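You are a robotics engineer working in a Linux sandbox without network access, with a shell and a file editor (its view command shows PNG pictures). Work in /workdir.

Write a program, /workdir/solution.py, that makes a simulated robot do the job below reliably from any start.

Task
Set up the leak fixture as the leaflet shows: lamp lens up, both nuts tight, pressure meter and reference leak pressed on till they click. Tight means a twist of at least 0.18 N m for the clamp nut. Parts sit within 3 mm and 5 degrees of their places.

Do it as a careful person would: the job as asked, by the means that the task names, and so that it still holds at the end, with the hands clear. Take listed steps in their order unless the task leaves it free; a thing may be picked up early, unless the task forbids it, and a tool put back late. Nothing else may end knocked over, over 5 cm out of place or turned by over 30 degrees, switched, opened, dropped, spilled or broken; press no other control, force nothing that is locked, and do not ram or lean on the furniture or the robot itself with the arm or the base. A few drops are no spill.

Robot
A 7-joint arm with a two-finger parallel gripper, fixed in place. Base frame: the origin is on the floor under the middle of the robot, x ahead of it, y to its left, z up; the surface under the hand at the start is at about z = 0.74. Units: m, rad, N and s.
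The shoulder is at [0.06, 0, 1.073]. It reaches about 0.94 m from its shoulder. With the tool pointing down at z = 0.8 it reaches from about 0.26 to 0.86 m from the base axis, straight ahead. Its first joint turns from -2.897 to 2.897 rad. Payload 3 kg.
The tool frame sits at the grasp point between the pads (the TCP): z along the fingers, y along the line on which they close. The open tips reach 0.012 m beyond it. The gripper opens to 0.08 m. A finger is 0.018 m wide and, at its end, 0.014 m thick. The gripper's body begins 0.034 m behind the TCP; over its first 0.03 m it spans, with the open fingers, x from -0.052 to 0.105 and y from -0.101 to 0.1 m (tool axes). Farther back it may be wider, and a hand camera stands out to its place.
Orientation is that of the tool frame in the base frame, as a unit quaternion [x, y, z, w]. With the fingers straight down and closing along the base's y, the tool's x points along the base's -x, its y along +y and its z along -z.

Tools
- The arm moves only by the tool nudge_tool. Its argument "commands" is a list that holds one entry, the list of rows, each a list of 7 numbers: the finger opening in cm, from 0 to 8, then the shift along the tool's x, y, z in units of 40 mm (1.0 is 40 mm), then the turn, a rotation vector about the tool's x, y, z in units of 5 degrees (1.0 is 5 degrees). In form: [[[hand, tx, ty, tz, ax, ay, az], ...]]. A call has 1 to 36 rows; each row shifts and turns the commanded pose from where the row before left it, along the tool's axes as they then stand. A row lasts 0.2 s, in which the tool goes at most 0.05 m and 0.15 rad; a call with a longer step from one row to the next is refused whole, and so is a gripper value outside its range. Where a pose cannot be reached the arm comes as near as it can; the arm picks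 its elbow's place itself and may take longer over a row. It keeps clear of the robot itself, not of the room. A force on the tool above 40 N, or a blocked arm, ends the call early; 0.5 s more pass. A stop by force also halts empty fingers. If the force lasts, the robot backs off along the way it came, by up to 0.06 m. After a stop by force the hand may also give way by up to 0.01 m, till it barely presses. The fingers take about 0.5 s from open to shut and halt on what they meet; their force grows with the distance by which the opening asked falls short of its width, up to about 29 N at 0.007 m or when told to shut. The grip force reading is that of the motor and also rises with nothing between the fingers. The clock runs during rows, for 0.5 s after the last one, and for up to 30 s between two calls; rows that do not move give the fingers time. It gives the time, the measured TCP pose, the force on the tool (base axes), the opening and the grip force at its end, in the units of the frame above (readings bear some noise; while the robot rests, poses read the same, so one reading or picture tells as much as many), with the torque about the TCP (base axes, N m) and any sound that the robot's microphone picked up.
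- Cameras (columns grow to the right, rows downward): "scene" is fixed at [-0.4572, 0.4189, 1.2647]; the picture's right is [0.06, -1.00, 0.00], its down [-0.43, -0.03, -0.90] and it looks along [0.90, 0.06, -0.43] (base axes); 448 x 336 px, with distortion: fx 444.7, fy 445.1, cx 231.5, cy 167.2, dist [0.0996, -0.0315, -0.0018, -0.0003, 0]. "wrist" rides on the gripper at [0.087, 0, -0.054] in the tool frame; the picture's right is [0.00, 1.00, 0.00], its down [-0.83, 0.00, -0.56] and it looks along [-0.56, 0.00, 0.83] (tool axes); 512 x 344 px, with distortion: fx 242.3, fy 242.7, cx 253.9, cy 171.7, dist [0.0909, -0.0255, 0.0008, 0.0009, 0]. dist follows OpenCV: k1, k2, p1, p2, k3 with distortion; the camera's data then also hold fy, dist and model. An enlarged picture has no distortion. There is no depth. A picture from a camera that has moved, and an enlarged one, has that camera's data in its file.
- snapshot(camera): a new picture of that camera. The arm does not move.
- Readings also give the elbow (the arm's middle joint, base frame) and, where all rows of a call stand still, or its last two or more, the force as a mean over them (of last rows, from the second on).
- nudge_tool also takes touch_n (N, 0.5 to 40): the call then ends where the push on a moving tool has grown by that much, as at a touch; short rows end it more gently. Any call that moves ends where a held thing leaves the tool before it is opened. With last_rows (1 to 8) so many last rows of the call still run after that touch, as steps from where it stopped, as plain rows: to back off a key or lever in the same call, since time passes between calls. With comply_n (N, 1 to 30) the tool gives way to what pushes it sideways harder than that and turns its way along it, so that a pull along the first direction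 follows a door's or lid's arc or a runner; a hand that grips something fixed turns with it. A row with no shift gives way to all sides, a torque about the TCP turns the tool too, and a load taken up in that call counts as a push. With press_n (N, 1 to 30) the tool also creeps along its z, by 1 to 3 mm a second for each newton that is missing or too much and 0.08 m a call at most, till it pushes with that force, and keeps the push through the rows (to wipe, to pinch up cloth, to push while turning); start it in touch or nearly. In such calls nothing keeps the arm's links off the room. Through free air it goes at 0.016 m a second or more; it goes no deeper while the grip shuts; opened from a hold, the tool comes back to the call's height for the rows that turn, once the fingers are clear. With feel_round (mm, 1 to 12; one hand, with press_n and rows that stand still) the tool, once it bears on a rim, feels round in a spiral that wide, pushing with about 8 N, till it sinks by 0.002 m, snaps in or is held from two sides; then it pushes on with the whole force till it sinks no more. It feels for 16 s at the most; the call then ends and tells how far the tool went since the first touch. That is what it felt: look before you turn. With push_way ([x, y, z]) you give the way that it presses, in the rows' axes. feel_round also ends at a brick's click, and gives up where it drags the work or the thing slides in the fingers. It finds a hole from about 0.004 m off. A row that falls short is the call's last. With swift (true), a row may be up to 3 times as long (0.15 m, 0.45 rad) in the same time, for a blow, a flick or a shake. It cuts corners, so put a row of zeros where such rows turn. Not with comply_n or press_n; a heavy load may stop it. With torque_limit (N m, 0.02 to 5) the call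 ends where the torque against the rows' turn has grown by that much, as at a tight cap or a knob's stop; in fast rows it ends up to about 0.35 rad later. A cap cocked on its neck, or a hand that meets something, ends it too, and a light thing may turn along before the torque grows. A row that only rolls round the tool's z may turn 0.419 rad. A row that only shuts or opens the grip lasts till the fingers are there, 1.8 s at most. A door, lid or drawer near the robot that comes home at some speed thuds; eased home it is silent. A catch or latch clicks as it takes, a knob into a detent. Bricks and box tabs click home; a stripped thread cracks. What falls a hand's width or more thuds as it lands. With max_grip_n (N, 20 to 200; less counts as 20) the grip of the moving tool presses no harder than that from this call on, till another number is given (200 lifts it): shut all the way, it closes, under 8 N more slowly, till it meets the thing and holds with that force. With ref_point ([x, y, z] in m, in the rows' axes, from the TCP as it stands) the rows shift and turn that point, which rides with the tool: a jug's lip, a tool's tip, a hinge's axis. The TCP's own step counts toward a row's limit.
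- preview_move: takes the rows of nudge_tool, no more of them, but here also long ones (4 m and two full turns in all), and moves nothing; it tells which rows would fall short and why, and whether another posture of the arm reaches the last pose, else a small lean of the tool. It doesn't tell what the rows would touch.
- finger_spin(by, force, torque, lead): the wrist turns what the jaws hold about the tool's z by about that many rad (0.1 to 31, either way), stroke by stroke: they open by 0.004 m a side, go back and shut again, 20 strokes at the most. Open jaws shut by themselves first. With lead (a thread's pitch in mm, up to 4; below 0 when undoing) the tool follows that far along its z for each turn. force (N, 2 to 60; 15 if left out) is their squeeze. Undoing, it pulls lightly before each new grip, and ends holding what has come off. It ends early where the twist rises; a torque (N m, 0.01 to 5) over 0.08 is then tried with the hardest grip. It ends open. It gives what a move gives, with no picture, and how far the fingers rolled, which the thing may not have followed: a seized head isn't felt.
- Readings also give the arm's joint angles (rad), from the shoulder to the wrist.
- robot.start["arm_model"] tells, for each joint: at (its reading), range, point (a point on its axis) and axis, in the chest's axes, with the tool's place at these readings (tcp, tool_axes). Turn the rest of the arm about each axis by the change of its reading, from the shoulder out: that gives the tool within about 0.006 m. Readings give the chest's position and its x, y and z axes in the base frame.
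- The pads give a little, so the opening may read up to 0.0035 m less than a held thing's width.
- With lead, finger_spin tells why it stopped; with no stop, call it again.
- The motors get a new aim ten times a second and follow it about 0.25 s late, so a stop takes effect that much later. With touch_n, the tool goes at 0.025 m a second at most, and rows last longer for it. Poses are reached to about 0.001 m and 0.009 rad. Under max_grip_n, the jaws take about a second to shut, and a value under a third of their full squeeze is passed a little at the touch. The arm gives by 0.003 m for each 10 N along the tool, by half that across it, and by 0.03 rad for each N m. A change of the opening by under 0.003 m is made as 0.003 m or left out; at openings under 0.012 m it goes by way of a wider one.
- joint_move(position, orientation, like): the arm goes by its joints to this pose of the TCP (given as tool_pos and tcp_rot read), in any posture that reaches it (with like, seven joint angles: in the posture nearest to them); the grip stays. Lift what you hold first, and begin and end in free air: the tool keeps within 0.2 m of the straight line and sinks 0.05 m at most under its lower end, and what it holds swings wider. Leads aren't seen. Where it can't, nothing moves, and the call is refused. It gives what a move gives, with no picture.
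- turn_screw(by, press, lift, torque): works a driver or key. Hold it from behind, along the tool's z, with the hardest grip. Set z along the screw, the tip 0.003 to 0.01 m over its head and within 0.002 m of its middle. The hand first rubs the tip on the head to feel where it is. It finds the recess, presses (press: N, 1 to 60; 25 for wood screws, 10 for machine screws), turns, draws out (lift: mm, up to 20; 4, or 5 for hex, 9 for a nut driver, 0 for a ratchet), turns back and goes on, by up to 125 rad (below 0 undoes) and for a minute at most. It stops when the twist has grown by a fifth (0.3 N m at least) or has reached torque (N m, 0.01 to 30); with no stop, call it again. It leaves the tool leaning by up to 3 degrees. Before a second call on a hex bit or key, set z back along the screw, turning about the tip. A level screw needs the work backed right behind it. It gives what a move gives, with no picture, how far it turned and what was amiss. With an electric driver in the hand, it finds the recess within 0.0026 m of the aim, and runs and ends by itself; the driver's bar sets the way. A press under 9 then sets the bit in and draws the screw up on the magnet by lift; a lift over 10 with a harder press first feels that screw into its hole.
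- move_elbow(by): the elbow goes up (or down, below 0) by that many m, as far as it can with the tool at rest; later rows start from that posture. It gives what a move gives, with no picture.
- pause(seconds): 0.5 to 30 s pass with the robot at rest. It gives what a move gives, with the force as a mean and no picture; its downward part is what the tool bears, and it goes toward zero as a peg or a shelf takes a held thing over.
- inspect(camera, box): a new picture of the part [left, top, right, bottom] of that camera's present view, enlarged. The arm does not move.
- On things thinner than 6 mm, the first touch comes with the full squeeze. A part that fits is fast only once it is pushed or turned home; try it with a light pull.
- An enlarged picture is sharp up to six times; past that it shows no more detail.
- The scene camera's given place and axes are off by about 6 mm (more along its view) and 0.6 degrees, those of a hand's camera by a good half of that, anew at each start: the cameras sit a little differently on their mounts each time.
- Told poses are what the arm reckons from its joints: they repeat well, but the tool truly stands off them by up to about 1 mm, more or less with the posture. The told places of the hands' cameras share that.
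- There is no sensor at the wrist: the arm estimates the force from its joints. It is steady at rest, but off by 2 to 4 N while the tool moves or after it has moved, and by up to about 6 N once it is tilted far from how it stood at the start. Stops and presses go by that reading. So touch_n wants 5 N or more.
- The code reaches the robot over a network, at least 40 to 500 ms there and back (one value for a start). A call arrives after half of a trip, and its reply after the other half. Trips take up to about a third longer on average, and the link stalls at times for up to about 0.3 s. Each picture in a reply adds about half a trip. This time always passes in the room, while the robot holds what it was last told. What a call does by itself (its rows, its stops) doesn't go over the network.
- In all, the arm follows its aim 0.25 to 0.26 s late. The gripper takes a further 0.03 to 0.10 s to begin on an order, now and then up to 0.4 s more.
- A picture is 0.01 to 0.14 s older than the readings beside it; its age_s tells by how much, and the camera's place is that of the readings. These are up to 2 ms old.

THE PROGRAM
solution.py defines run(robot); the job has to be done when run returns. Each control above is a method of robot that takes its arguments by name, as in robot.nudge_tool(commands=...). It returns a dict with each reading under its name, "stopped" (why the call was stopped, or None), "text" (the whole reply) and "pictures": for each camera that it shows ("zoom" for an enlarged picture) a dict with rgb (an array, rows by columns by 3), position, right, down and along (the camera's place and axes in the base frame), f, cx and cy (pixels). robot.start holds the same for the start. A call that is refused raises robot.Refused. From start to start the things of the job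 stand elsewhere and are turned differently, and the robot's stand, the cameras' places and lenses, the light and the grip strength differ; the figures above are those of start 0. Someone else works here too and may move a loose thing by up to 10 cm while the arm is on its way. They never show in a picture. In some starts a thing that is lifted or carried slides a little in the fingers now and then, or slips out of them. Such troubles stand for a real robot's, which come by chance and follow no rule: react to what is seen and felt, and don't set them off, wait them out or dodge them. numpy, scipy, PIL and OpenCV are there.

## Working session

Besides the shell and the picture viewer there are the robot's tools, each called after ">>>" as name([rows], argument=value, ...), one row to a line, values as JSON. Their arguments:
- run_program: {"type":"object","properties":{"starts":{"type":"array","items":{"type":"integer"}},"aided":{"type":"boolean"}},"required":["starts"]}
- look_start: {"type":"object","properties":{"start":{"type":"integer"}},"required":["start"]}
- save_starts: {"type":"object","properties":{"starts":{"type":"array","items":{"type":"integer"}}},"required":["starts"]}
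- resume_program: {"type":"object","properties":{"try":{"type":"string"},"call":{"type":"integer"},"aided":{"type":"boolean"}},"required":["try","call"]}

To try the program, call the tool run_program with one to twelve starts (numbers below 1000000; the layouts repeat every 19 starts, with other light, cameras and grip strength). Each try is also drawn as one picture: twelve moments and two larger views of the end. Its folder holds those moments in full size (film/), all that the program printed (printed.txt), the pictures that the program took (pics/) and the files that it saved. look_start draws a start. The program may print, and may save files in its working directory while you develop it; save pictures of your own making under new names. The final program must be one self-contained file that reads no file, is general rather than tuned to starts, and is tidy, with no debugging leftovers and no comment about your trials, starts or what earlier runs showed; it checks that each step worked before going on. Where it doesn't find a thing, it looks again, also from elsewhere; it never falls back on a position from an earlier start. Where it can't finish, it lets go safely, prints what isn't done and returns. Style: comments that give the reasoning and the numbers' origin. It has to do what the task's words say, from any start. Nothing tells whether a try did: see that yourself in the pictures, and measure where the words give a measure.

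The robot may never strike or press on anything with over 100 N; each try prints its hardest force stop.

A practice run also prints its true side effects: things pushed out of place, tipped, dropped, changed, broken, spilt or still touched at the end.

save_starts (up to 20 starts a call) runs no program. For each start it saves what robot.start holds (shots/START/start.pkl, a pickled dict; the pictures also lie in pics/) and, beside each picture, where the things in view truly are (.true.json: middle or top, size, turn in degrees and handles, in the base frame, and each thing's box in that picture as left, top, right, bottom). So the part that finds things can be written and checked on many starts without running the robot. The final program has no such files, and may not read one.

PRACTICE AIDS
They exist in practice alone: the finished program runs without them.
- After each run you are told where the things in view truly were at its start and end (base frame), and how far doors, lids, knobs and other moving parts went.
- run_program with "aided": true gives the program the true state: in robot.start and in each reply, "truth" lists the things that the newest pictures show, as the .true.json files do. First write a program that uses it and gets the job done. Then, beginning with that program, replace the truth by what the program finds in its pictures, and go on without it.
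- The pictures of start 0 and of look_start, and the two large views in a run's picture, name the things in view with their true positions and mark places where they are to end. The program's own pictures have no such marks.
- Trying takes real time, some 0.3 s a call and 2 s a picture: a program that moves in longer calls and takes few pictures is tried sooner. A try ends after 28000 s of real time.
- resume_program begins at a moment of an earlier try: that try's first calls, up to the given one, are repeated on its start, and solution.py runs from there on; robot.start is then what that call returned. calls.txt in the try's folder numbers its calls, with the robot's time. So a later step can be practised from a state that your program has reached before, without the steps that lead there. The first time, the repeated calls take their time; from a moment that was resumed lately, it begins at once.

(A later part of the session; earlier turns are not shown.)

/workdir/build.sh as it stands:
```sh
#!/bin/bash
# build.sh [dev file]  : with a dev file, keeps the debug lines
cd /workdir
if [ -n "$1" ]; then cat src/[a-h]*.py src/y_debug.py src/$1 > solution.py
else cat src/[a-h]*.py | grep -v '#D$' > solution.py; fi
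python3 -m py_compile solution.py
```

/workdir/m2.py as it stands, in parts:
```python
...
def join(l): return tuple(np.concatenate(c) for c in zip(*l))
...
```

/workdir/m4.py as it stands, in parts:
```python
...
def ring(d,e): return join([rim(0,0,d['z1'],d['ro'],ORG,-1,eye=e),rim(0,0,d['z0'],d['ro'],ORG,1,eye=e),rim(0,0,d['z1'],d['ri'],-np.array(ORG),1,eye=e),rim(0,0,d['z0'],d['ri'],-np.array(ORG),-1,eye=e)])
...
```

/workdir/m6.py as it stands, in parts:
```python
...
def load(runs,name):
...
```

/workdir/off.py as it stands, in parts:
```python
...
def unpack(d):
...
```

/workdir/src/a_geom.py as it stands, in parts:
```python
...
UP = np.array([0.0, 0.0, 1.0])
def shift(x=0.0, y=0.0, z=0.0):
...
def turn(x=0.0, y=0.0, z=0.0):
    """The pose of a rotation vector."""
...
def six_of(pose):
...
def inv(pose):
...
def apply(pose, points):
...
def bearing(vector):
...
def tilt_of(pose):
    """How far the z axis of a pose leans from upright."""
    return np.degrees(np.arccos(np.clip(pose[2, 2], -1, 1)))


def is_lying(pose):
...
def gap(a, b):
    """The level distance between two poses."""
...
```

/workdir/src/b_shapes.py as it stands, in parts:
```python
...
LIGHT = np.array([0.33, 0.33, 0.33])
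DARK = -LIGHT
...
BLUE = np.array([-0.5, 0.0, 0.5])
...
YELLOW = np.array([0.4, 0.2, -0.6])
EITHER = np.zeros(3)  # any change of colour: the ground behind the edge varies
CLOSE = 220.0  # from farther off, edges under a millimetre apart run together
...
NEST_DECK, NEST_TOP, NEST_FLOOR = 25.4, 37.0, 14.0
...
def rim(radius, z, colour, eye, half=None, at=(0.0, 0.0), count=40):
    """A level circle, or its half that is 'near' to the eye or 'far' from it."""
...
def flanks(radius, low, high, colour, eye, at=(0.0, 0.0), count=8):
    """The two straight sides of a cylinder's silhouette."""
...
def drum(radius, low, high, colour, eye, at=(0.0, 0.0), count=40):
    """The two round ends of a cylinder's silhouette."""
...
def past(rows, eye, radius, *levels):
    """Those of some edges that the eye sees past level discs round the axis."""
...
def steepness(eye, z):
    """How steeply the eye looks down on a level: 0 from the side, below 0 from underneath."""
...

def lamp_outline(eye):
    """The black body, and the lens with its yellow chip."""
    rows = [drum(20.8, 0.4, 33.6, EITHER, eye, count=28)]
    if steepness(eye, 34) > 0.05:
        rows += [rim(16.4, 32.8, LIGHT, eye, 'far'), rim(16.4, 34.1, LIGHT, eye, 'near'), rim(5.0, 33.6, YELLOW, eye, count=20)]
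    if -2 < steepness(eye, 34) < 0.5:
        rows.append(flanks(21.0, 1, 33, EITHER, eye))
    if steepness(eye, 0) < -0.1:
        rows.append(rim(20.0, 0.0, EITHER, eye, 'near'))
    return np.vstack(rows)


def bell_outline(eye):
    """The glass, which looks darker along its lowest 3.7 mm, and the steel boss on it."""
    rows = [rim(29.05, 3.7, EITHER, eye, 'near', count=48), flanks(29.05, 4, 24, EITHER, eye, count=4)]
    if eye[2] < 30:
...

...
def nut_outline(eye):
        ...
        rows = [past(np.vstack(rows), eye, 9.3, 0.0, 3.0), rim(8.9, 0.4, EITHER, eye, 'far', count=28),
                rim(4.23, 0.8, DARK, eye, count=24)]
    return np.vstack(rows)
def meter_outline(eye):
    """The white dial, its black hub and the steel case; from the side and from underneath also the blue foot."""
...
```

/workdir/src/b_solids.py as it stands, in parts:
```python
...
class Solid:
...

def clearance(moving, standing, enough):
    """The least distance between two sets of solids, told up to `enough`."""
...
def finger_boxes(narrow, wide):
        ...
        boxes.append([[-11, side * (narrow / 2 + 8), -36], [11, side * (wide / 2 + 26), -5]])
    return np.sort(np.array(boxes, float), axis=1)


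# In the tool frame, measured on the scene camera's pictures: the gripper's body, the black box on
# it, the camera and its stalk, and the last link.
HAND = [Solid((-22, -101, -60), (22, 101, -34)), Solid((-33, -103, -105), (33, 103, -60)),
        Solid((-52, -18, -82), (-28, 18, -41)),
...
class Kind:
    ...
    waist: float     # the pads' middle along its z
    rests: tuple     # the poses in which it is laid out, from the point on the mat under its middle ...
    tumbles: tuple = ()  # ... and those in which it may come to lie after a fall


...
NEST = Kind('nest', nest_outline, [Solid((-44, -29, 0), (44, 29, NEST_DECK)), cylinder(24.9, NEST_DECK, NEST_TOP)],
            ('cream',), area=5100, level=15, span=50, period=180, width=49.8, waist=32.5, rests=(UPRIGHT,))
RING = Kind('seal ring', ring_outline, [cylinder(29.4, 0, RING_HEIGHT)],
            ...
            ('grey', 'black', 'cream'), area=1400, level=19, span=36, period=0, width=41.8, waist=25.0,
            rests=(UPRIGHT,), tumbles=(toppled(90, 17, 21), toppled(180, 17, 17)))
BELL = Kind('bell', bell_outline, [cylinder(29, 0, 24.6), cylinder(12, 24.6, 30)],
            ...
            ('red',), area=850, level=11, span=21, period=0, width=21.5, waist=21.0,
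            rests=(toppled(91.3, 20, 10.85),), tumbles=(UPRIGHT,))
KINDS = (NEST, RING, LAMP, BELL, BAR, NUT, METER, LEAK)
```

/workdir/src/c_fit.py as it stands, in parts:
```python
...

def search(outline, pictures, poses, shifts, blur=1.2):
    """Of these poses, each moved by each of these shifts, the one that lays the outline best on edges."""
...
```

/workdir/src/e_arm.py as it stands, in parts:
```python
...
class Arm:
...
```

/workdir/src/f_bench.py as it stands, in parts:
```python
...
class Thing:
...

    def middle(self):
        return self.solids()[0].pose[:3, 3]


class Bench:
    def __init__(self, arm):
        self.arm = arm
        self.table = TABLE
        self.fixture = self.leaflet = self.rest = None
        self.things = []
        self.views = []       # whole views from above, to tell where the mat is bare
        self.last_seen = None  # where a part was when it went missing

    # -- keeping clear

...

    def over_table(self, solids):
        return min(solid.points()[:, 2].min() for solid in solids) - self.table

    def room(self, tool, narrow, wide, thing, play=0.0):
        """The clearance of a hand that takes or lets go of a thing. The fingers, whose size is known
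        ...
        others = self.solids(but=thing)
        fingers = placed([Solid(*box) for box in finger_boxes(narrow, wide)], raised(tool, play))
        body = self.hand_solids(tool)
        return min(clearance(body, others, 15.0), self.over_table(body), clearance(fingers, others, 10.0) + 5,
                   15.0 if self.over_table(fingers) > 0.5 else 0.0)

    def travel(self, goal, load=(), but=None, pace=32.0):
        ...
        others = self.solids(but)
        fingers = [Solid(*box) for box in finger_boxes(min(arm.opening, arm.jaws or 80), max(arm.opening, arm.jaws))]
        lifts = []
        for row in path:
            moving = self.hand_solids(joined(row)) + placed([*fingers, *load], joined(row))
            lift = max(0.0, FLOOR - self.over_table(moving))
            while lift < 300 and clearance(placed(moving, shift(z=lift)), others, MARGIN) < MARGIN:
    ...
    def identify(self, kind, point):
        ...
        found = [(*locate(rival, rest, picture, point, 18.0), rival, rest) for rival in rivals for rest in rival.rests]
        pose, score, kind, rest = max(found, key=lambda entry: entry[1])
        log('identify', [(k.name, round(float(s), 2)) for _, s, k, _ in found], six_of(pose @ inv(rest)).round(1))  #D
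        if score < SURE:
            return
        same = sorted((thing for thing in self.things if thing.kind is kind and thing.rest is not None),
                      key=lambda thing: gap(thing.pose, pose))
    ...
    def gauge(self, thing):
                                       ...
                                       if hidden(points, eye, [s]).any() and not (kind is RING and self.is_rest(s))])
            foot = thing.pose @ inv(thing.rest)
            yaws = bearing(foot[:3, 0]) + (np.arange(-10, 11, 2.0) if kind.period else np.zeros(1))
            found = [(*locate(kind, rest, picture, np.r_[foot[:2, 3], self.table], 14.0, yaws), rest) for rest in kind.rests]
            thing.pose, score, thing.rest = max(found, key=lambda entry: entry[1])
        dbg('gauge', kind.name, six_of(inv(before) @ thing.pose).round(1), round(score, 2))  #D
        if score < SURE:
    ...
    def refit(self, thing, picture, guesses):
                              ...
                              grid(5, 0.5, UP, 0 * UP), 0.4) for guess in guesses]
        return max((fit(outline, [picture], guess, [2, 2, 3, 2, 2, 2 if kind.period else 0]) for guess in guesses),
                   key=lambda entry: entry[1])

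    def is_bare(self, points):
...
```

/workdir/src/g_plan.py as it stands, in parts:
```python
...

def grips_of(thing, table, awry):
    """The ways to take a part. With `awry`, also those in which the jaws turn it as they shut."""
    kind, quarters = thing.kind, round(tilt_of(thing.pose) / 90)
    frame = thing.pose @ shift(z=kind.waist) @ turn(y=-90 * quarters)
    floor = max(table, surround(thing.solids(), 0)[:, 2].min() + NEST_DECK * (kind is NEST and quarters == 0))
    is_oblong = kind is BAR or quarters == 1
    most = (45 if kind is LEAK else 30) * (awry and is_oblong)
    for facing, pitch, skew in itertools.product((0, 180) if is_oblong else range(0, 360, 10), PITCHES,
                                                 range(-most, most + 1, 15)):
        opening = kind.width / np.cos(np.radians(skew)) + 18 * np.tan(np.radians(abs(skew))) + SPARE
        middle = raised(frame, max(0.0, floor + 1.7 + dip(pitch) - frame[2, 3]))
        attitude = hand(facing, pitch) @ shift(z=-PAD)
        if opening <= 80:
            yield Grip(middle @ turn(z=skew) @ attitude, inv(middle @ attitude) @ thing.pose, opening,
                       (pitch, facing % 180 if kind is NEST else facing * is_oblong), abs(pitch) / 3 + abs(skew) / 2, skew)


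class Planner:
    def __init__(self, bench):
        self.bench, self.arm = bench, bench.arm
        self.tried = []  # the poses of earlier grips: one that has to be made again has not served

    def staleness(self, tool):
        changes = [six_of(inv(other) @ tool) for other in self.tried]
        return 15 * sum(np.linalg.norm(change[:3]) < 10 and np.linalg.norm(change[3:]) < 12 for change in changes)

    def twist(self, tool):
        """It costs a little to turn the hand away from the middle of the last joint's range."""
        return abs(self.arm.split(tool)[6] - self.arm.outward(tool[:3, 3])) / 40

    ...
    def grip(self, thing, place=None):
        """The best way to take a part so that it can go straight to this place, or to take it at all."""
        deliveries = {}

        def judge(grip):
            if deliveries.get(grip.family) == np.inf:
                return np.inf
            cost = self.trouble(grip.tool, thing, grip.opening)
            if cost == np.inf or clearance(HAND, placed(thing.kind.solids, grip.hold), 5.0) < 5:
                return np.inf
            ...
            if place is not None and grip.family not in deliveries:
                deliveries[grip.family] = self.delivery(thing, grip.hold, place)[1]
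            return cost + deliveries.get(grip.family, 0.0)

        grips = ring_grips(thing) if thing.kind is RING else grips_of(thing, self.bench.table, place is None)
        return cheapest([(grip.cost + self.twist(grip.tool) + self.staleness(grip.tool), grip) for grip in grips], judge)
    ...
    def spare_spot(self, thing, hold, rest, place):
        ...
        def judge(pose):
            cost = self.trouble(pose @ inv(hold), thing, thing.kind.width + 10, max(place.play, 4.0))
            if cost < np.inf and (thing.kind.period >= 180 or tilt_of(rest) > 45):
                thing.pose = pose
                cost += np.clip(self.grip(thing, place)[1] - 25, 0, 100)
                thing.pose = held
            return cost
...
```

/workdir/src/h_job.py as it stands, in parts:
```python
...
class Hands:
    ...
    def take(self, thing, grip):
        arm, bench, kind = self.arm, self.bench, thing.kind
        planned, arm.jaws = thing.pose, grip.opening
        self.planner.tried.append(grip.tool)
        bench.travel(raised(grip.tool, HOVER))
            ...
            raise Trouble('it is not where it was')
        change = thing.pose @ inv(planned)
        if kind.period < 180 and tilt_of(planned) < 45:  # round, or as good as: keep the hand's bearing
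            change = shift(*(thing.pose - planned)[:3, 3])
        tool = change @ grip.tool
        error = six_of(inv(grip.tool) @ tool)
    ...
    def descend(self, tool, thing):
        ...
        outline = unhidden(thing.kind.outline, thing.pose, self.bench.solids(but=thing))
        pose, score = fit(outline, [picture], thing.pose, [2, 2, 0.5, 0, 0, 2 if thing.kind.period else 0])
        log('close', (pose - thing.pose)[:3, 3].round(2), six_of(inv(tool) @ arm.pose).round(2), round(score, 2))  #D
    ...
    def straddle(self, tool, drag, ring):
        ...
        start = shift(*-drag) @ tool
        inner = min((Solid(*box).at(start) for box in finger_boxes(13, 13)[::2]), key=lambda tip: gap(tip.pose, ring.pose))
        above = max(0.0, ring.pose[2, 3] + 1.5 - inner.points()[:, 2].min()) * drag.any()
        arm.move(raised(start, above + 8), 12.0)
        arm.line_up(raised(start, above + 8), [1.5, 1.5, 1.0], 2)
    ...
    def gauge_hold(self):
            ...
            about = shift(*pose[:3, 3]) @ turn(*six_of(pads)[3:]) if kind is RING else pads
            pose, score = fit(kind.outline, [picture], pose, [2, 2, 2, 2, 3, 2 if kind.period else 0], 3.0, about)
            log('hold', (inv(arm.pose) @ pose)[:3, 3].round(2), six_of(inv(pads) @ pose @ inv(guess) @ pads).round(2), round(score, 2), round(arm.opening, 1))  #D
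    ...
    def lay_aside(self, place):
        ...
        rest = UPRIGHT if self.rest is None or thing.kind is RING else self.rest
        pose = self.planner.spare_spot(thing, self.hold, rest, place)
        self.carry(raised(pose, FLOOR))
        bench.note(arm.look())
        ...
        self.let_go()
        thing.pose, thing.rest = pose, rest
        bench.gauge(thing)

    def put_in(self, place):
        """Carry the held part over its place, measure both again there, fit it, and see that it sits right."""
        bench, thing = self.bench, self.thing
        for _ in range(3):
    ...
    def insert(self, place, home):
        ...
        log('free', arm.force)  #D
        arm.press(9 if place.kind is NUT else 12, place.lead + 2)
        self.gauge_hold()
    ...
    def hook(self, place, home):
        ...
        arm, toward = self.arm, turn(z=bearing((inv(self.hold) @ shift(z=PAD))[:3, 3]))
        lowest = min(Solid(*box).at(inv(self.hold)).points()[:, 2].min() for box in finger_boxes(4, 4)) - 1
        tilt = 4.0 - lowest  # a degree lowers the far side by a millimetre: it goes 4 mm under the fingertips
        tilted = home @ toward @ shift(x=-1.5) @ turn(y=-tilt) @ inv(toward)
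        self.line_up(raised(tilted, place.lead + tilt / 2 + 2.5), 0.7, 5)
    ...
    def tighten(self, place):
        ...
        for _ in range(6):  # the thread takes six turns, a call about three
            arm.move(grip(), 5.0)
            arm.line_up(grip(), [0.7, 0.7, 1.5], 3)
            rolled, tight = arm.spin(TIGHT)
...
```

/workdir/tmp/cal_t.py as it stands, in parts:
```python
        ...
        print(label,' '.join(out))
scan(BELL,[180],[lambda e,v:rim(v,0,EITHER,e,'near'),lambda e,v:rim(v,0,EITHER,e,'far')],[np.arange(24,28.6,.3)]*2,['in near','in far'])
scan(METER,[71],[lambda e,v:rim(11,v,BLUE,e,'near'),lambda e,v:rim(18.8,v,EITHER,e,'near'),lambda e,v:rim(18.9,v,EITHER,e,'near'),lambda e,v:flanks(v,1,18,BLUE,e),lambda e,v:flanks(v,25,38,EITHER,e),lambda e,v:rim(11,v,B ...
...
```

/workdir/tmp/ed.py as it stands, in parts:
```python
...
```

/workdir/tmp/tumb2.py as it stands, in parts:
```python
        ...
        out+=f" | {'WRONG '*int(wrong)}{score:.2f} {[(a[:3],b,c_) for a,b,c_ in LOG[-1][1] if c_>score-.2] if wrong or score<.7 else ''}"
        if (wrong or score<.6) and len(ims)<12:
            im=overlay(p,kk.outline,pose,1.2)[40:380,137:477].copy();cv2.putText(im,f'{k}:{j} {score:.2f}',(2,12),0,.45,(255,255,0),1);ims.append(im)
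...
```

```bash
cd /workdir && cat > tmp/e3.py <<'EOF'
exec(open('/workdir/tmp/ed.py').read())
redo('b_shapes.py','def meter_outline(eye):','def leak_outline','''def meter_outline(eye):
    """The white dial, its black hub and the steel case, whose side mirrors the mat if it is seen steeply.
    The blue foot, which from above merges with its port, counts only from the side and from underneath."""
    steep, close = steepness(eye, 40), np.linalg.norm(eye) < CLOSE
    rows = [rim(18.9, 38.3, EITHER, eye, 'near')] if steep > -0.7 else []
    if close or steep < 0.5:
        rows.append(rim(18.8, 24.1, EITHER, eye, 'near'))
    if steep > 0.15:
        rows.append(rim(1.77, 39.7, DARK, eye, count=16))
        rows += ([rim(16.94, 39.6, LIGHT, eye, count=48), rim(17.8, 39.2, DARK, eye, 'near')] if close
                 else [rim(18.1, 39.0, LIGHT, eye, 'far', count=48)])
    if steep < 0.5:
        foot = np.vstack([rim(11.0, 0.5, BLUE, eye, 'near' if eye[2] > 0 else 'far'), flanks(11.0, 1, 18, BLUE, eye)])
        rows += [past(foot, eye, 19.0, 24.0), flanks(18.9, 24.5, 38, EITHER, eye, count=3)]
    if steepness(eye, 0) < -0.2:
        rows += [past(rim(18.8, 24.1, EITHER, eye, 'far'), eye, 11.3, 0.0, 6.0, 12.0, 18.0),
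                 rim(4.85, 1.0, DARK, eye, count=20)]
    return np.vstack(rows)


''')
redo('d_find.py',"def end_for_end(","def recognise",'''def shows_tip(picture, pose):
    """Whether the colour bears out which end of the leak is its tip: the end that faces the camera shows brass or not."""
    tip_faces = apply(inv(pose), picture.camera[:3, 3])[2] > 22
    end = apply(pose, grid(5, 1.0) + 43 * tip_faces * UP)
    log('brass', tip_faces, round(share(picture, colours(picture)['brass'], end), 2))  #D
    return (share(picture, colours(picture)['brass'], end) > 0.08) == tip_faces


def locate(kind, rest, picture, point, reach, yaws=None):
    """A part that rests this way within `reach` of a point on the mat: its pose, and how well the picture bears that out."""
    lying = is_lying(rest)
    if yaws is None:
        yaws = np.arange(0, 360 if lying else max(kind.period, 1), 10.0 if lying else 2.0 if kind is BAR else 4.0)
    spins = (0, 7, 14) if kind is NUT and lying else (0,)
    poses = [shift(*point) @ turn(z=yaw) @ rest @ turn(z=spin) for yaw in yaws for spin in spins]
    poses = [search(kind.outline, [picture], poses, grid(reach, 2.0))]
    if lying and kind in (LAMP, LEAK):  # their two ends have much the same outline
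        poses.append(poses[0] @ inv(rest) @ turn(z=180) @ rest)
    if lying and kind is LEAK:
        poses = [max(poses, key=partial(shows_tip, picture))]
    slack = [3, 3, 1.5, 0, 0, 4 * (lying or kind.period > 0)]
    pose, score = max((fit(kind.outline, [picture], pose, slack, 2.0, shift(*(pose @ inv(rest))[:3, 3])) for pose in poses),
                      key=lambda entry: entry[1])
    return pose, score * is_coloured(kind, picture, pose)


''')
EOF
python3 tmp/e3.py; sed -i 's/score<.6) and len/score<.75) and len/' tmp/tumb2.py; time python3 tmp/tumb2.py
```

```text
14 lamp t0: cand 1 | 1.00  | 0.99  | 0.63 [('lam', 0, 0.63), ('lam', 90, 0.46), ('lam', 180, 0.62)]
25 lamp t0: cand 0 | 0.98  | 1.00  | 0.68 [('lam', 0, 0.68), ('lam', 180, 0.61)]
30 lamp t0: cand 1 | 0.99  | 0.98  | WRONG 0.77 [('lam', 0, 0.7), ('lam', 180, 0.77)]
39 nut t180: cand 2 | 0.64 [('nut', 0, 0.63), ('nut', 180, 0.64)] | 0.85 
53 lamp t0: cand 1 | 0.99  | 0.99  | WRONG 0.78 [('lam', 0, 0.7), ('lam', 180, 0.78)]
55 pressu t71: cand 5 | 0.70 [('pre', 71, 0.7)] | 0.85  | 0.46 [('pre', 71, 0.46)]
58 lamp t180: cand 1 | 0.68 [('lam', 180, 0.68)] | 0.70 [('lam', 180, 0.7)] | 0.73 
63 bell t180: cand 1 | 0.87  | 0.86  | WRONG 0.00 [('bel', 0, 0.0), ('bel', 90, -0.04), ('bel', 180, -0.04)]
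67 lamp t90: cand 4 | 0.67 [('lam', 90, 0.67)] | 0.77 
74 nut t90: cand 2 | 0.80  | 0.93  | 0.66 [('nut', 90, 0.66)]
76 lamp t180: cand 0 | 0.67 [('lam', 180, 0.67)] | 0.70 [('lam', 180, 0.7)] | 0.74 
77 bell t43: cand 309 | WRONG 0.51 [('bel', 0, 0.51), ('lam', 90, 0.32), ('lam', 180, 0.32), ('bel', 180, 0.32)]
82 bell t0: cand 170 | 0.56 [('bel', 0, 0.56)] | WRONG 0.41 [('bel', 0, 0.22), ('bel', 90, 0.33), ('bel', 180, 0.41)]
real	1m8.526s
user	1m7.429s
sys	0m1.620s
```

View /workdir/tmp/a.png

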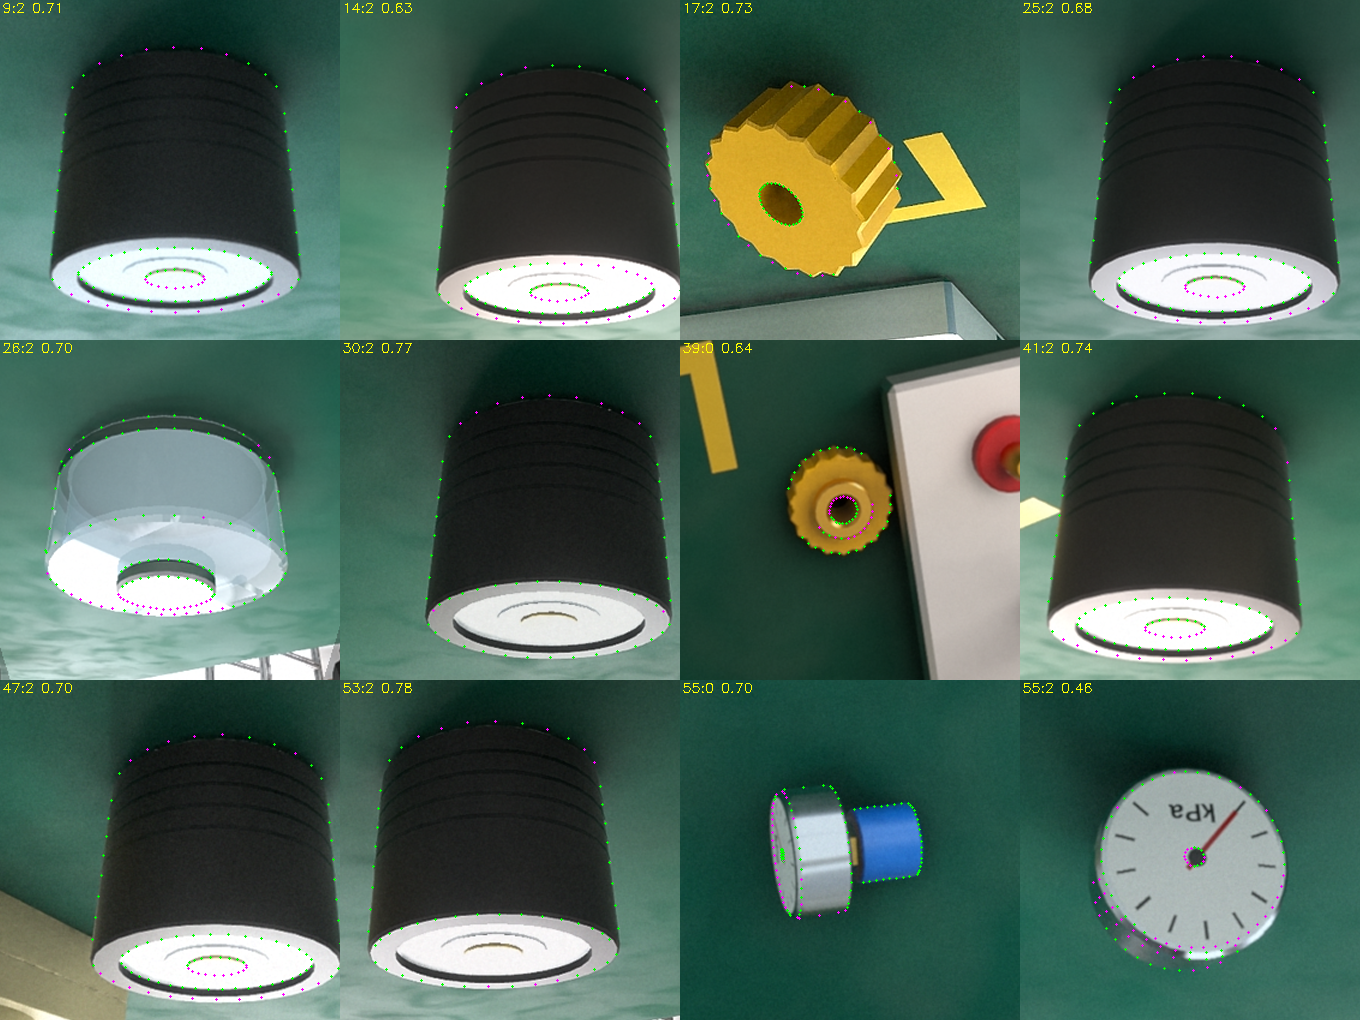

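```bash
cd /workdir && cat > tmp/e4.py <<'EOF'
exec(open('/workdir/tmp/ed.py').read())
redo('b_shapes.py','def lamp_outline(eye):','def bell_outline','''def lamp_outline(eye):
    """The black body, and the lens with its yellow chip. Seen at a flat angle, an end glares all over."""
    steep = steepness(eye, 34)
    rows = [drum(20.8, 0.4, 33.6, EITHER, eye, count=28)]
    if steep > 0.05:
        rows += [rim(16.4, 32.8, LIGHT, eye, 'far'), rim(16.4, 34.1, LIGHT, eye, 'near'),
                 rim(5.0, 33.6, YELLOW, eye, count=20) if steep > 0.5 else rim(20.0, 34.0, LIGHT, eye, 'near')]
    if -2 < steep < 0.5:
        rows.append(flanks(21.0, 1, 33, EITHER, eye))
    if steepness(eye, 0) < -0.1:
        rows.append(rim(20.0, 0.0, EITHER, eye, 'near', count=16))
    return np.vstack(rows)


''')
s=open('/workdir/src/b_solids.py').read()
s=s.replace("""    rests: tuple     # the poses in which it is laid out, from the point on the mat under its middle ...
    tumbles: tuple = ()  # ... and those in which it may come to lie after a fall
""","""    rests: tuple     # its pose from the point on the mat under it: as it is laid out, then as it may fall
""").replace("(UPRIGHT,), tumbles=(","(UPRIGHT, ").replace("rests=(toppled(91.3, 20, 10.85),), tumbles=(UPRIGHT,))","rests=(toppled(91.3, 20, 10.85), UPRIGHT))")
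open('/workdir/src/b_solids.py','w').write(s)
redo('d_find.py',"def recognise",None,'''def recognise(kinds, picture, point, reach, yaws=None, known=None):
    """Which of these kinds of part is near a point on the mat: its pose, score, kind and rest.
    In doubt it rests as it was last known to, or else as it is laid out."""
    found = [(*locate(kind, rest, picture, point, reach, yaws), kind, rest) for kind in kinds for rest in kind.rests]
    log('recognise', [(k.name, round(tilt_of(r)), round(float(s), 2)) for _, s, k, r in found if s > 0.3])  #D
    return max(found, key=lambda entry: entry[1] + 0.04 * np.allclose(entry[3], entry[2].rests[0] if known is None else known))
''')
EOF
python3 tmp/e4.py; cat > tmp/cal_t2.py <<'EOF'
s=open('/workdir/tmp/cal_t.py').read()
exec(s[:s.index('scan(BELL')])
scan(NUT,[180],[lambda e,v:rim(v,0.8,DARK,e,'near'),lambda e,v:rim(v,0.8,DARK,e,'far'),lambda e,v:rim(v,0,EITHER,e),lambda e,v:rim(v,0.4,EITHER,e,'far'),lambda e,v:rim(v,0.4,EITHER,e,'near'),lambda e,v:rim(v,6.4,EITHER,e,'near')],[np.arange(3.4,5.6,.2)]*2+[np.arange(4.4,7,.2)]+[np.arange(7.4,10,.2)]*3,['bore near','bore far','csk','boss far','boss near','boss root'])
for k in (58,76,67,55,64,69,17,71,70,74):
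    d=D[k]
    for j in range(len(d['pics'])):
        kind,p,pose,score=true_fit(d,j);print(k,j,round(score,2),round(tilt_of(pose),1),round(apply(pose,[0,0,{NUT:10,LAMP:17,METER:19.5}[kind]])[2]-d['table'],1),end=' | ')
    print(d['truth']['centre'][2])
EOF
python3 tmp/cal_t2.py
```

```text
bore near 3.4:0.15 3.6:0.23 3.8:0.30 4.0:0.50 4.2:0.60 4.4:0.63 4.6:0.49 4.8:0.35 5.0:0.37 5.2:0.27 5.4:0.19
bore far 3.4:0.11 3.6:0.16 3.8:0.35 4.0:0.85 4.2:0.96 4.4:0.81 4.6:0.23 4.8:0.05 5.0:0.08 5.2:0.18 5.4:0.23
csk 4.4:0.33 4.6:0.30 4.8:0.33 5.0:0.61 5.2:0.73 5.4:0.71 5.6:0.49 5.8:0.18 6.0:0.07 6.2:0.02 6.4:0.02 6.6:0.01 6.8:0.00
boss far 7.4:0.03 7.6:0.03 7.8:0.02 8.0:0.18 8.2:0.37 8.4:0.58 8.6:0.58 8.8:0.81 9.0:0.88 9.2:0.84 9.4:0.66 9.6:0.30 9.8:0.16
boss near 7.4:0.25 7.6:0.38 7.8:0.50 8.0:0.55 8.2:0.45 8.4:0.32 8.6:0.58 8.8:0.85 9.0:0.87 9.2:0.66 9.4:0.26 9.6:0.17 9.8:0.18
boss root 7.4:0.26 7.6:0.34 7.8:0.40 8.0:0.56 8.2:0.61 8.4:0.69 8.6:0.66 8.8:0.58 9.0:0.61 9.2:0.52 9.4:0.45 9.6:0.35 9.8:0.33
58 0 0.96 177.2 18.3 | 58 1 0.92 177.6 17.6 | 58 2 0.74 179.4 16.9 | 0.757
76 0 0.97 177.1 18.0 | 76 1 0.96 177.5 15.7 | 76 2 0.78 179.4 15.8 | 0.757
67 0 0.83 88.8 21.1 | 67 1 0.86 89.2 21.0 | 0.761
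55 0 0.84 70.1 19.1 | 55 1 0.92 71.6 16.8 | 55 2 0.43 70.1 19.1 | 0.757
64 0 0.92 70.3 17.2 | 64 1 0.95 71.2 15.6 | 64 2 0.84 71.4 16.2 | 0.757
69 0 0.82 71.2 19.3 | 69 1 0.85 72.0 16.8 | 69 2 0.9 70.9 16.4 | 0.757
17 0 0.93 37.6 14.5 | 17 1 1.0 36.7 13.7 | 17 2 1.0 37.9 13.2 | 0.753
71 0 1.0 38.0 14.5 | 71 1 0.97 37.3 14.2 | 71 2 0.97 37.2 12.9 | 0.753
70 0 0.94 88.2 18.0 | 70 1 1.0 89.0 16.9 | 70 2 0.97 89.3 16.1 | 0.756
74 0 1.0 89.4 17.6 | 74 1 0.99 89.4 15.9 | 74 2 0.69 89.1 16.1 | 0.756
```

```bash
cd /workdir && cat > tmp/e5.py <<'EOF'
exec(open('/workdir/tmp/ed.py').read())
sub('b_shapes.py',"""rim(4.23, 0.8, DARK, eye, count=24)]""","""rim(4.2, 0.8, DARK, eye, 'far', count=32)]""")
EOF
python3 tmp/e5.py; sed -i 's/score<.75) and len/score<.66) and len/' tmp/tumb2.py;  python3 tmp/tumb2.py
```

```text
14 lamp t0: cand 1 | 1.00  | 0.99  | WRONG 0.88 [('lam', 0, 0.68), ('lam', 180, 0.88)]
20 lamp t0: cand 1 | 1.00  | 1.00  | WRONG 0.91 [('lam', 0, 0.85), ('lam', 180, 0.91)]
53 lamp t0: cand 1 | 0.99  | 0.99  | WRONG 0.83 [('lam', 0, 0.78), ('lam', 180, 0.83)]
55 pressu t71: cand 5 | 0.74  | 0.89  | 0.50 [('pre', 71, 0.5)]
63 bell t180: cand 1 | 0.91  | 0.90  | WRONG 0.00 []
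74 nut t90: cand 2 | 0.84  | 0.97  | 0.70 [('nut', 90, 0.7)]
77 bell t43: cand 309 | WRONG 0.51 [('lam', 180, 0.35), ('bel', 0, 0.51), ('bel', 180, 0.36)]
82 bell t0: cand 170 | 0.56 [('lam', 90, 0.45), ('bel', 0, 0.56)] | WRONG 0.45 [('bel', 90, 0.37), ('bel', 180, 0.45)]
```

```bash
cd /workdir && cat > tmp/tumb3.py <<'EOF'
exec(open('/workdir/off.py').read())
D=pickle.load(open('/workdir/tmp/drops.pkl','rb'))
K={k.name:k for k in KINDS}
for name in ('nut','lamp','bell'):
  for tilt in (0,180):
    out=[]
    for k,d in enumerate(D):
        if d['kind']==name and d['truth']['tilt']==tilt:
            kind=K[name];c=np.r_[1000*np.array(d['truth']['centre'][:2]),d['table']]
            out.append(' '.join('%.2f/%.2f'%tuple(locate(kind,r,unpack(p),c+[3,-4,0],14.)[1] for r in (kind.rests[0],kind.rests[-1])) for p in d['pics']))
    print(name,tilt,' | '.join(out[:10]))
EOF
python3 tmp/tumb3.py
```

```text
nut 0 1.00/0.50 1.00/0.00 0.99/0.29 | 1.00/0.50 1.00/0.49 0.98/0.30 | 1.00/0.39 1.00/0.25 0.95/0.26 | 1.00/0.33 1.00/0.00 0.97/0.24 | 1.00/0.50 1.00/0.11 0.99/0.25 | 1.00/0.48 1.00/0.49 0.96/0.23 | 1.00/0.51 1.00/0.41 0.97/0.28 | 0.98/0.48 1.00/0.11 0.94/0.29 | 1.00/0.50 1.00/0.25 0.96/0.22 | 1.00/0.25 1.00/0.20 0.97/0.25
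nut 180 0.68/1.00 0.45/0.98 0.41/0.94 | 0.63/0.82 0.39/0.93 | 0.73/0.96 0.45/1.00 0.27/1.00 | 0.40/1.00 0.57/0.96 0.50/0.97 | 0.65/0.89 0.53/0.97 | 0.75/0.90 0.47/1.00 0.51/0.97 | 0.70/0.98 0.43/0.98 0.53/1.00
lamp 0 0.98/0.32 0.98/0.90 0.83/0.83 | 0.95/0.00 0.96/0.87 0.84/0.65 | 1.00/0.81 0.99/0.85 0.68/0.88 | 1.00/0.81 1.00/0.23 0.85/0.91 | 0.98/0.00 1.00/0.30 0.80/0.83 | 0.99/0.19 0.98/0.87 0.88/0.83 | 0.99/0.81 0.99/0.41 0.86/0.81 | 0.96/0.00 0.99/0.85 0.85/0.87 | 0.99/0.82 0.98/0.85 0.83/0.67 | 0.99/0.81 0.99/0.85 0.78/0.83
lamp 180 0.12/0.86 0.32/0.88 0.16/0.70 | 0.17/0.85 0.17/0.88 0.16/0.73
bell 0 0.83/0.52 0.89/0.44 0.84/0.42 | 0.96/0.56 0.97/0.52 0.90/0.53 | 0.93/0.53 0.93/0.46 0.70/0.48 | 0.93/0.53 0.95/0.46 0.85/0.48 | 0.93/0.53 0.95/0.42 0.84/0.44 | 0.86/0.50 0.90/0.48 0.79/0.47 | 0.93/0.53 0.95/0.52 0.97/0.41 | 0.83/0.46 0.90/0.48 | 0.56/0.30 0.22/0.45
bell 180 0.56/0.91 0.47/0.89 0.53/0.91 | 0.46/0.91 0.50/0.90 0.00/0.00 | 0.55/0.92 0.43/0.87 0.45/0.91
```

```bash
cd /workdir && cat > tmp/e6.py <<'EOF'
exec(open('/workdir/tmp/ed.py').read())
redo('d_find.py',"\n\ndef recognise",None,'')
sub('d_find.py',"""    slack = [3, 3, 1.5, 0, 0, 4 * (lying or kind.period > 0)]
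    pose, score = max((fit(kind.outline, [picture], pose, slack, 2.0, shift(*(pose @ inv(rest))[:3, 3])) for pose in poses),
                      key=lambda entry: entry[1])
""","""    pose, score = best_of(fit(kind.outline, [picture], pose, [3, 3, 1.5, 0, 0, 4], 2.0, shift(*(pose @ inv(rest))[:3, 3]))
                          for pose in poses)
""")
sub('c_fit.py','''def search(outline,''','''def best_of(fits):
    return max(fits, key=lambda entry: entry[1])


def search(outline,''')
sub('f_bench.py',"""        pose, score, kind, rest = max(found, key=lambda entry: entry[1])
        log('identify', [(k.name, round(float(s), 2)) for _, s, k, _ in found], six_of(pose @ inv(rest)).round(1))  #D
        if score < SURE:
            return
""","""
        def merit(entry):
            # In doubt, a part rests as it was laid out. The lamp's plain underside fits its top nearly as well.
            _, score, kind, rest = entry
            return score + (score > SURE and rest is kind.rests[0]) * (0.25 if kind is LAMP else 0.04)

        pose, score, kind, rest = max(found, key=merit)
        log('identify', [(k.name, round(tilt_of(r)), round(float(s), 2)) for _, s, k, r in found if s > 0.3], six_of(pose @ inv(rest)).round(1))  #D
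        if score < SURE:
            return
""")
sub('f_bench.py',"""            foot = thing.pose @ inv(thing.rest)
            yaws = bearing(foot[:3, 0]) + (np.arange(-10, 11, 2.0) if kind.period else np.zeros(1))
            found = [(*locate(kind, rest, picture, np.r_[foot[:2, 3], self.table], 14.0, yaws), rest) for rest in kind.rests]
            thing.pose, score, thing.rest = max(found, key=lambda entry: entry[1])
""","""            point, lying = np.r_[(before @ inv(thing.rest))[:2, 3], self.table], is_lying(before)
            yaws = bearing(before[:3, 2 * lying]) + np.arange(-10, 11, 2.0) if lying or kind.period == 180 else None
            thing.pose, score, thing.rest = best_of((*locate(kind, rest, picture, point, 14.0, yaws), rest)
                                                    for rest in (kind.rests if kind is RING else [thing.rest]))
""")
sub('f_bench.py',"""        return max((fit(outline, [picture], guess, [2, 2, 3, 2, 2, 2 if kind.period else 0]) for guess in guesses),
                   key=lambda entry: entry[1])
""","""        return best_of(fit(outline, [picture], guess, [2, 2, 3, 2, 2, 2]) for guess in guesses)
""")
sub('f_bench.py',"""    def middle(self):
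        return self.solids()[0].pose[:3, 3]
""","""    def middle(self):
        return self.solids()[0].pose[:3, 3]

    def waist(self):
        \"\"\"The frame in which it is gripped: z up, and x along it if it is oblong or lies on its side.\"\"\"
        frame = self.pose @ shift(z=self.kind.waist)
        if self.kind.period == 180:
            return frame
        return shift(*frame[:3, 3]) @ turn(z=bearing(frame[:3, 2]) * is_lying(frame))

    def has_tumbled(self):
        \"\"\"Only the leak, which is laid out on its side, is stood up on the way to its place.\"\"\"
        return self.kind is not LEAK and tilt_of(self.pose) > 20
""")
redo('g_plan.py','def grips_of(','class Planner','''def grips_of(thing, table, awry):
    """The ways to take a part. With `awry`, also those in which the jaws turn it as they shut."""
    kind, frame = thing.kind, thing.waist()
    floor = max(table, lowest(thing.solids()) + NEST_DECK * (kind is NEST))
    is_oblong = kind is BAR or is_lying(thing.pose)
    most = {LEAK: 45, BAR: 30}.get(kind, 0) * (awry and is_oblong)
    for facing, pitch, skew in itertools.product((0, 180) if is_oblong else range(0, 360, 10),
                                                 PITCHES + (30, -50) * thing.has_tumbled(), range(-most, most + 1, 15)):
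        opening = kind.width / np.cos(np.radians(skew)) + 18 * np.tan(np.radians(abs(skew))) + SPARE
        middle = raised(frame, max(0.0, floor + 1.7 + dip(pitch) - frame[2, 3]))
        attitude = hand(facing, pitch) @ shift(z=-PAD)
        if opening <= 80:
            yield Grip(middle @ turn(z=skew) @ attitude, inv(middle @ attitude) @ thing.pose, opening,
                       (pitch, facing % 180 if kind is NEST else facing * is_oblong), abs(pitch) / 3 + abs(skew) / 2, skew)


def righted(kind, hold):
    """How to set down a held part that has tumbled: as nearly upright as the hand can lean without meeting the mat.
    From taking to letting go that makes some 85 degrees, so what is upside down takes two goes."""
    rests = []
    for tool in (hand(0, pitch) for pitch in range(-60, 41, 2)):
        points = surround(placed(kind.solids, tool @ hold), 0)
        foot = np.r_[points[:, :2].mean(0), points[:, 2].min()]
        if lowest(placed(HAND, tool)) > foot[2] + 7 and lowest(placed(fingers(kind.width, kind.width), tool)) > foot[2] + 1:
            rests.append(shift(*-foot) @ tool @ hold)
    return min(rests, key=tilt_of, default=hand(0) @ hold)


''')
sub('g_plan.py','''        """The best way to take a part so that it can go straight to this place, or to take it at all."""
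        deliveries = {}

        def judge(grip):
            if deliveries.get(grip.family) == np.inf:
''','''        """The best way to take a part so that it can go straight to this place, or to take it at all."""
        deliveries = {}
        if place is not None and thing.has_tumbled():
            return None, np.inf

        def judge(grip):
            if deliveries.get(grip.family) == np.inf:
''')
sub('g_plan.py','''                deliveries[grip.family] = self.delivery(thing, grip.hold, place)[1]
''','''                deliveries[grip.family] = self.delivery(thing, grip.hold, place)[1]
            if thing.has_tumbled() and grip.family not in deliveries:
                deliveries[grip.family] = 1.5 * tilt_of(righted(thing.kind, grip.hold))
''')
sub('g_plan.py','''            if cost < np.inf and (thing.kind.period >= 180 or tilt_of(rest) > 45):
                thing.pose = pose
                cost += np.clip(self.grip(thing, place)[1] - 25, 0, 100)
''','''            if cost < np.inf and (thing.kind.period == 180 or is_lying(rest)):
                thing.pose = pose
                cost += np.clip(self.grip(thing, None if thing.has_tumbled() else place)[1] - 25, 0, 100)
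''')
sub('b_solids.py','''def clearance(moving''','''def lowest(solids):
    return min(solid.points()[:, 2].min() for solid in solids)


def clearance(moving''')
sub('b_solids.py','''    return np.sort(np.array(boxes, float), axis=1)
''','''    return np.sort(np.array(boxes, float), axis=1)


def fingers(narrow, wide):
    return [Solid(*box) for box in finger_boxes(narrow, wide)]
''')
sub('f_bench.py','''    def over_table(self, solids):
        return min(solid.points()[:, 2].min() for solid in solids) - self.table

''','')
sub('f_bench.py','''        fingers = placed([Solid(*box) for box in finger_boxes(narrow, wide)], raised(tool, play))
        body = self.hand_solids(tool)
        return min(clearance(body, others, 15.0), self.over_table(body), clearance(fingers, others, 10.0) + 5,
                   15.0 if self.over_table(fingers) > 0.5 else 0.0)
''','''        body, tips = self.hand_solids(tool), placed(fingers(narrow, wide), raised(tool, play))
        return min(clearance(body, others, 15.0), lowest(body) - self.table, clearance(tips, others, 10.0) + 5,
                   15.0 if lowest(tips) > self.table + 0.5 else 0.0)
''')
sub('f_bench.py','''        fingers = [Solid(*box) for box in finger_boxes(min(arm.opening, arm.jaws or 80), max(arm.opening, arm.jaws))]
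''','''        load = [*load, *fingers(min(arm.opening, arm.jaws or 80), max(arm.opening, arm.jaws))]
''')
sub('f_bench.py','''placed([*fingers, *load], joined(row))
            lift = max(0.0, FLOOR - self.over_table(moving))''','''placed(load, joined(row))
            lift = max(0.0, self.table + FLOOR - lowest(moving))''')
sub('h_job.py','''        planned, arm.jaws = thing.pose, grip.opening
''','''        planned, arm.jaws = thing.waist(), grip.opening
''')
sub('h_job.py','''        change = thing.pose @ inv(planned)
        if kind.period < 180 and tilt_of(planned) < 45:  # round, or as good as: keep the hand's bearing
            change = shift(*(thing.pose - planned)[:3, 3])
''','''        change = thing.waist() @ inv(planned)
''')
sub('h_job.py',"[2, 2, 0.5, 0, 0, 2 if thing.kind.period else 0]","[2, 2, 0.5, 0, 0, 2]")
sub('h_job.py',"[2, 2, 2, 2, 3, 2 if kind.period else 0]","[2, 2, 2, 2, 3, 2]")
sub('h_job.py',"""        inner = min((Solid(*box).at(start) for box in finger_boxes(13, 13)[::2]), key=lambda tip: gap(tip.pose, ring.pose))
        above = max(0.0, ring.pose[2, 3] + 1.5 - inner.points()[:, 2].min()) * drag.any()
""","""        inner = min(placed(fingers(13, 13)[::2], start), key=lambda tip: gap(tip.pose, ring.pose))
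        above = max(0.0, ring.pose[2, 3] + 1.5 - lowest([inner])) * drag.any()
""")
sub('h_job.py',"""        lowest = min(Solid(*box).at(inv(self.hold)).points()[:, 2].min() for box in finger_boxes(4, 4)) - 1
        tilt = 4.0 - lowest  # a degree lowers the far side by a millimetre: it goes 4 mm under the fingertips
""","""        tips = lowest(placed(fingers(4, 4), inv(self.hold))) - 1
        tilt = 4.0 - tips  # a degree lowers the far side by a millimetre: it goes 4 mm under the fingertips
""")
sub('h_job.py',"""        pose = self.planner.spare_spot(thing, self.hold, rest, place)
""","""        tumbled = thing.kind is not LEAK and tilt_of(rest) > 20
        if tumbled:
            rest = righted(thing.kind, self.hold)
        dbg('aside', round(tilt_of(rest)))  #D
        pose = self.planner.spare_spot(thing, self.hold, rest, place)
""")
sub('h_job.py',"""        thing.pose, thing.rest = pose, rest
        bench.gauge(thing)
""","""        thing.pose, thing.rest = pose, rest
        if tumbled:  # it falls the rest of the way, and has to be looked at afresh
            bench.forget(thing)
        else:
            bench.gauge(thing)
""")
sub('h_job.py',"arm.press(9 if place.kind is NUT else 12, place.lead + 2)","arm.press(9 if place.kind in (NUT, LAMP) else 12, place.lead + 2)")
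sub('h_job.py',"""            arm.move(grip(), 5.0)
""","""            arm.move(grip(), 5.0 if arm.pose[2, 3] > grip()[2, 3] + 10 else 16.0)
""")
EOF
python3 tmp/e6.py && grep -n "over_table\|period" src/[a-h]*.py | cut -c1-170; cat runs/035_start51/dbg.txt | cut -c1-160 | tail -32; grep -n "CHECKPOINT\|left the" runs/035_start51/log.txt | cut -c1-150
```

```text
src/a_geom.py:61:def wrap(angle, period=360.0):
src/a_geom.py:62:    return (angle + period / 2) % period - period / 2
src/b_solids.py:129:    period: float    # it looks the same after this turn about its z; 0 if it is round
src/b_solids.py:144:            ('cream',), area=5100, level=15, span=50, period=180, width=49.8, waist=32.5, rests=(UPRIGHT,))
src/b_solids.py:146:            ('orange',), area=700, level=16, span=59, period=0, width=4.0, waist=1.5,
src/b_solids.py:149:            ('grey', 'black', 'cream'), area=1400, level=19, span=36, period=0, width=41.8, waist=25.0,
src/b_solids.py:152:            ('grey',), area=2600, level=14, span=45, period=0, width=58.0, waist=13.0,
src/b_solids.py:155:           ('blue',), area=4000, level=7, span=24, period=180, width=24.0, waist=7.0, rests=(UPRIGHT,))
src/b_solids.py:157:           ('yellow',), area=750, level=13, span=26, period=20, width=31.5, waist=11.0,
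src/b_solids.py:160:             ('grey', 'blue'), area=1100, level=28, span=28, period=0, width=38.0, waist=28.0,
src/b_solids.py:163:            ('red',), area=850, level=11, span=21, period=0, width=21.5, waist=21.0,
src/d_find.py:106:        yaws = np.arange(0, 360 if lying else max(kind.period, 1), 10.0 if lying else 2.0 if kind is BAR else 4.0)
src/f_bench.py:30:        if self.kind.period == 180:
src/f_bench.py:253:            yaws = bearing(before[:3, 2 * lying]) + np.arange(-10, 11, 2.0) if lying or kind.period == 180 else None
src/g_plan.py:138:        yaws = (0, 180) if thing.kind.period == 180 else range(0, 360, 8)
src/g_plan.py:200:            if cost < np.inf and (thing.kind.period == 180 or is_lying(rest)):
 295.0 gauge nut [ 0.1  0.4 -0.   0.   0.  -0.3] 0.82
 300.2 closed 31.3 30.7 [ 0.9 -0.4  1.2]
 301.4 hold 0.55 [ 0.  0.  0.  0.  0. -0.]
 301.4 TROUBLE it sits badly in the fingers
 304.8 hold 0.55 [-0.  0.  0. -0. -0. -0.]
 313.1 gauge nut [-0.9 -0.9 -4.5  0.   0.   0.4] 0.72
 313.1 plan nut True (0, 0) 0 1 r 659
 315.3 gauge nut [ 0.4 -0.4 -0.2  0.   0.   0.2] 0.77
 320.9 closed 31.3 30.8 [ 0.7 -1.2  0.5]
 322.1 hold 0.55 [ 0.  0. -0. -0.  0.  0.]
 322.1 TROUBLE it sits badly in the fingers
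 325.4 hold 0.55 [-0. -0. -0. -0. -0.  0.]
 333.6 gauge nut [-1.4 -3.9  0.7  0.   0.  -3. ] 0.45
 336.2 plan nut True (0, 0) 0 1 r 657
 339.4 gauge nut [ 0.6  0.6  2.6  0.   0.  -3.3] 0.42
 339.4 TROUBLE it is not where it was
 344.2 plan nut True (0, 0) 0 2 r 656
 347.8 gauge nut [ 2.2 -0.2 -2.7  0.   0.   0.1] 0.73
 353.4 closed 30.8 31.2 [ 0.5 -0.8  0.7]
 354.6 hold 0.55 [ 0. -0.  0.  0.  0. -0.]
 354.6 TROUBLE it sits badly in the fingers
 359.3 hold 0.55 [-0.  0. -0. -0. -0.  0.]
 367.6 gauge nut [ 1.4 -1.7  0.7  0.   0.  -4. ] 0.47
 370.4 plan nut True (0, 0) 0 2 r 658
 374.2 gauge nut [0.4 1.2 2.6 0.  0.  2.7] 0.45
 374.2 TROUBLE it is not where it was
 379.6 plan nut True (0, 0) 0 2 r 658
 384.0 gauge nut [ 2.3 -0.7  3.1  0.   0.  -2.5] 0.45
 384.0 TROUBLE it is not where it was
 389.9 plan nut True (0, 0) 0 2 r 658
 394.4 gauge nut [0.5 1.4 2.6 0.  0.  3.4] 0.45
 394.4 TROUBLE it is not where it was
1:   0.0 CHECKPOINT 0 0
21:  20.5 CHECKPOINT 1 25
55:  44.8 CHECKPOINT 2 45
87:  79.2 CHECKPOINT 3 70
118: 103.5 CHECKPOINT 4 92
153: 133.9 CHECKPOINT 5 116
213: 193.2 CHECKPOINT 6 159
244: 217.3 CHECKPOINT 7 180
258: 227.9 #190 nudge_tool {} 17 -> 229.6 0.0 24.1 [1.5, -1.2, 0.7] [0.32, 0.19, 0.09] q4 1.817 stopped in row 5: the held thing left the tool; the co
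```

```bash
cd /workdir && python3 - <<'EOF'
exec(open('/workdir/tmp/ed.py').read())
sub('a_geom.py',"    return np.degrees(np.arccos(np.clip(pose[2, 2], -1, 1)))","    return float(np.degrees(np.arccos(np.clip(pose[2, 2], -1, 1))))")
EOF
cat > src/z_t.py <<'EOF'


def run(robot):
    hands=restore(robot,'035_start51/cp_7.pkl');arm=hands.arm;bench=hands.bench
    arm.read(robot.start);arm.aim=arm.pose
    bench.forget([t for t in bench.things if t.kind is NUT and not t.place][0])
    arm.move(raised(arm.pose,50),12.)
    try: steps(hands,7,8)
    finally: dump()
EOF
./build.sh z_t.py
```

```text
(no output)
```

>>> resume_program(try="035_start51", call=190)

```text
start 51: the program ran to its end; ended at 367 s after 88 calls; force stops 0; side effects: none; picture: runs/038_start51/film.png
truly, at the start (base frame, m): nylon nest middle [0.385, 0.378, 0.758], turned -163.0 degrees; seal ring middle [0.183, 0.633, 0.755], turned 170.0 degrees; deck lamp middle [0.402, 0.602, 0.757], turned -60.0 degrees; test bell middle [0.34, 0.773, 0.755], turned 47.0 degrees; clamp bar middle [0.848, 0.348, 0.747], turned -24.0 degrees; pressure meter middle [0.762, 0.151, 0.759], turned -147.0 degrees; reference leak middle [0.555, 0.137, 0.751], turned 177.0 degrees; clamp nut middle [0.428, 0.249, 0.75], turned -179.0 degrees; clamp nut middle [0.679, 0.195, 0.75], turned -75.0 degrees
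truly, at the end (base frame, m): nylon nest middle [0.541, 0.47, 0.778], turned 135.0 degrees; seal ring middle [0.541, 0.469, 0.788], turned -179.0 degrees; deck lamp middle [0.542, 0.47, 0.792], turned -56.0 degrees; test bell middle [0.54, 0.471, 0.806], turned -45.0 degrees; clamp bar middle [0.541, 0.471, 0.829], turned 135.0 degrees; pressure meter middle [0.762, 0.151, 0.759], turned -147.0 degrees; reference leak middle [0.555, 0.137, 0.751], turned 177.0 degrees; clamp nut middle [0.491, 0.52, 0.853], turned -162.0 degrees; clamp nut middle [0.59, 0.421, 0.853], turned 91.0 degrees; leaflet middle [0.681, 0.681, 0.873], turned -35.0 degrees
```

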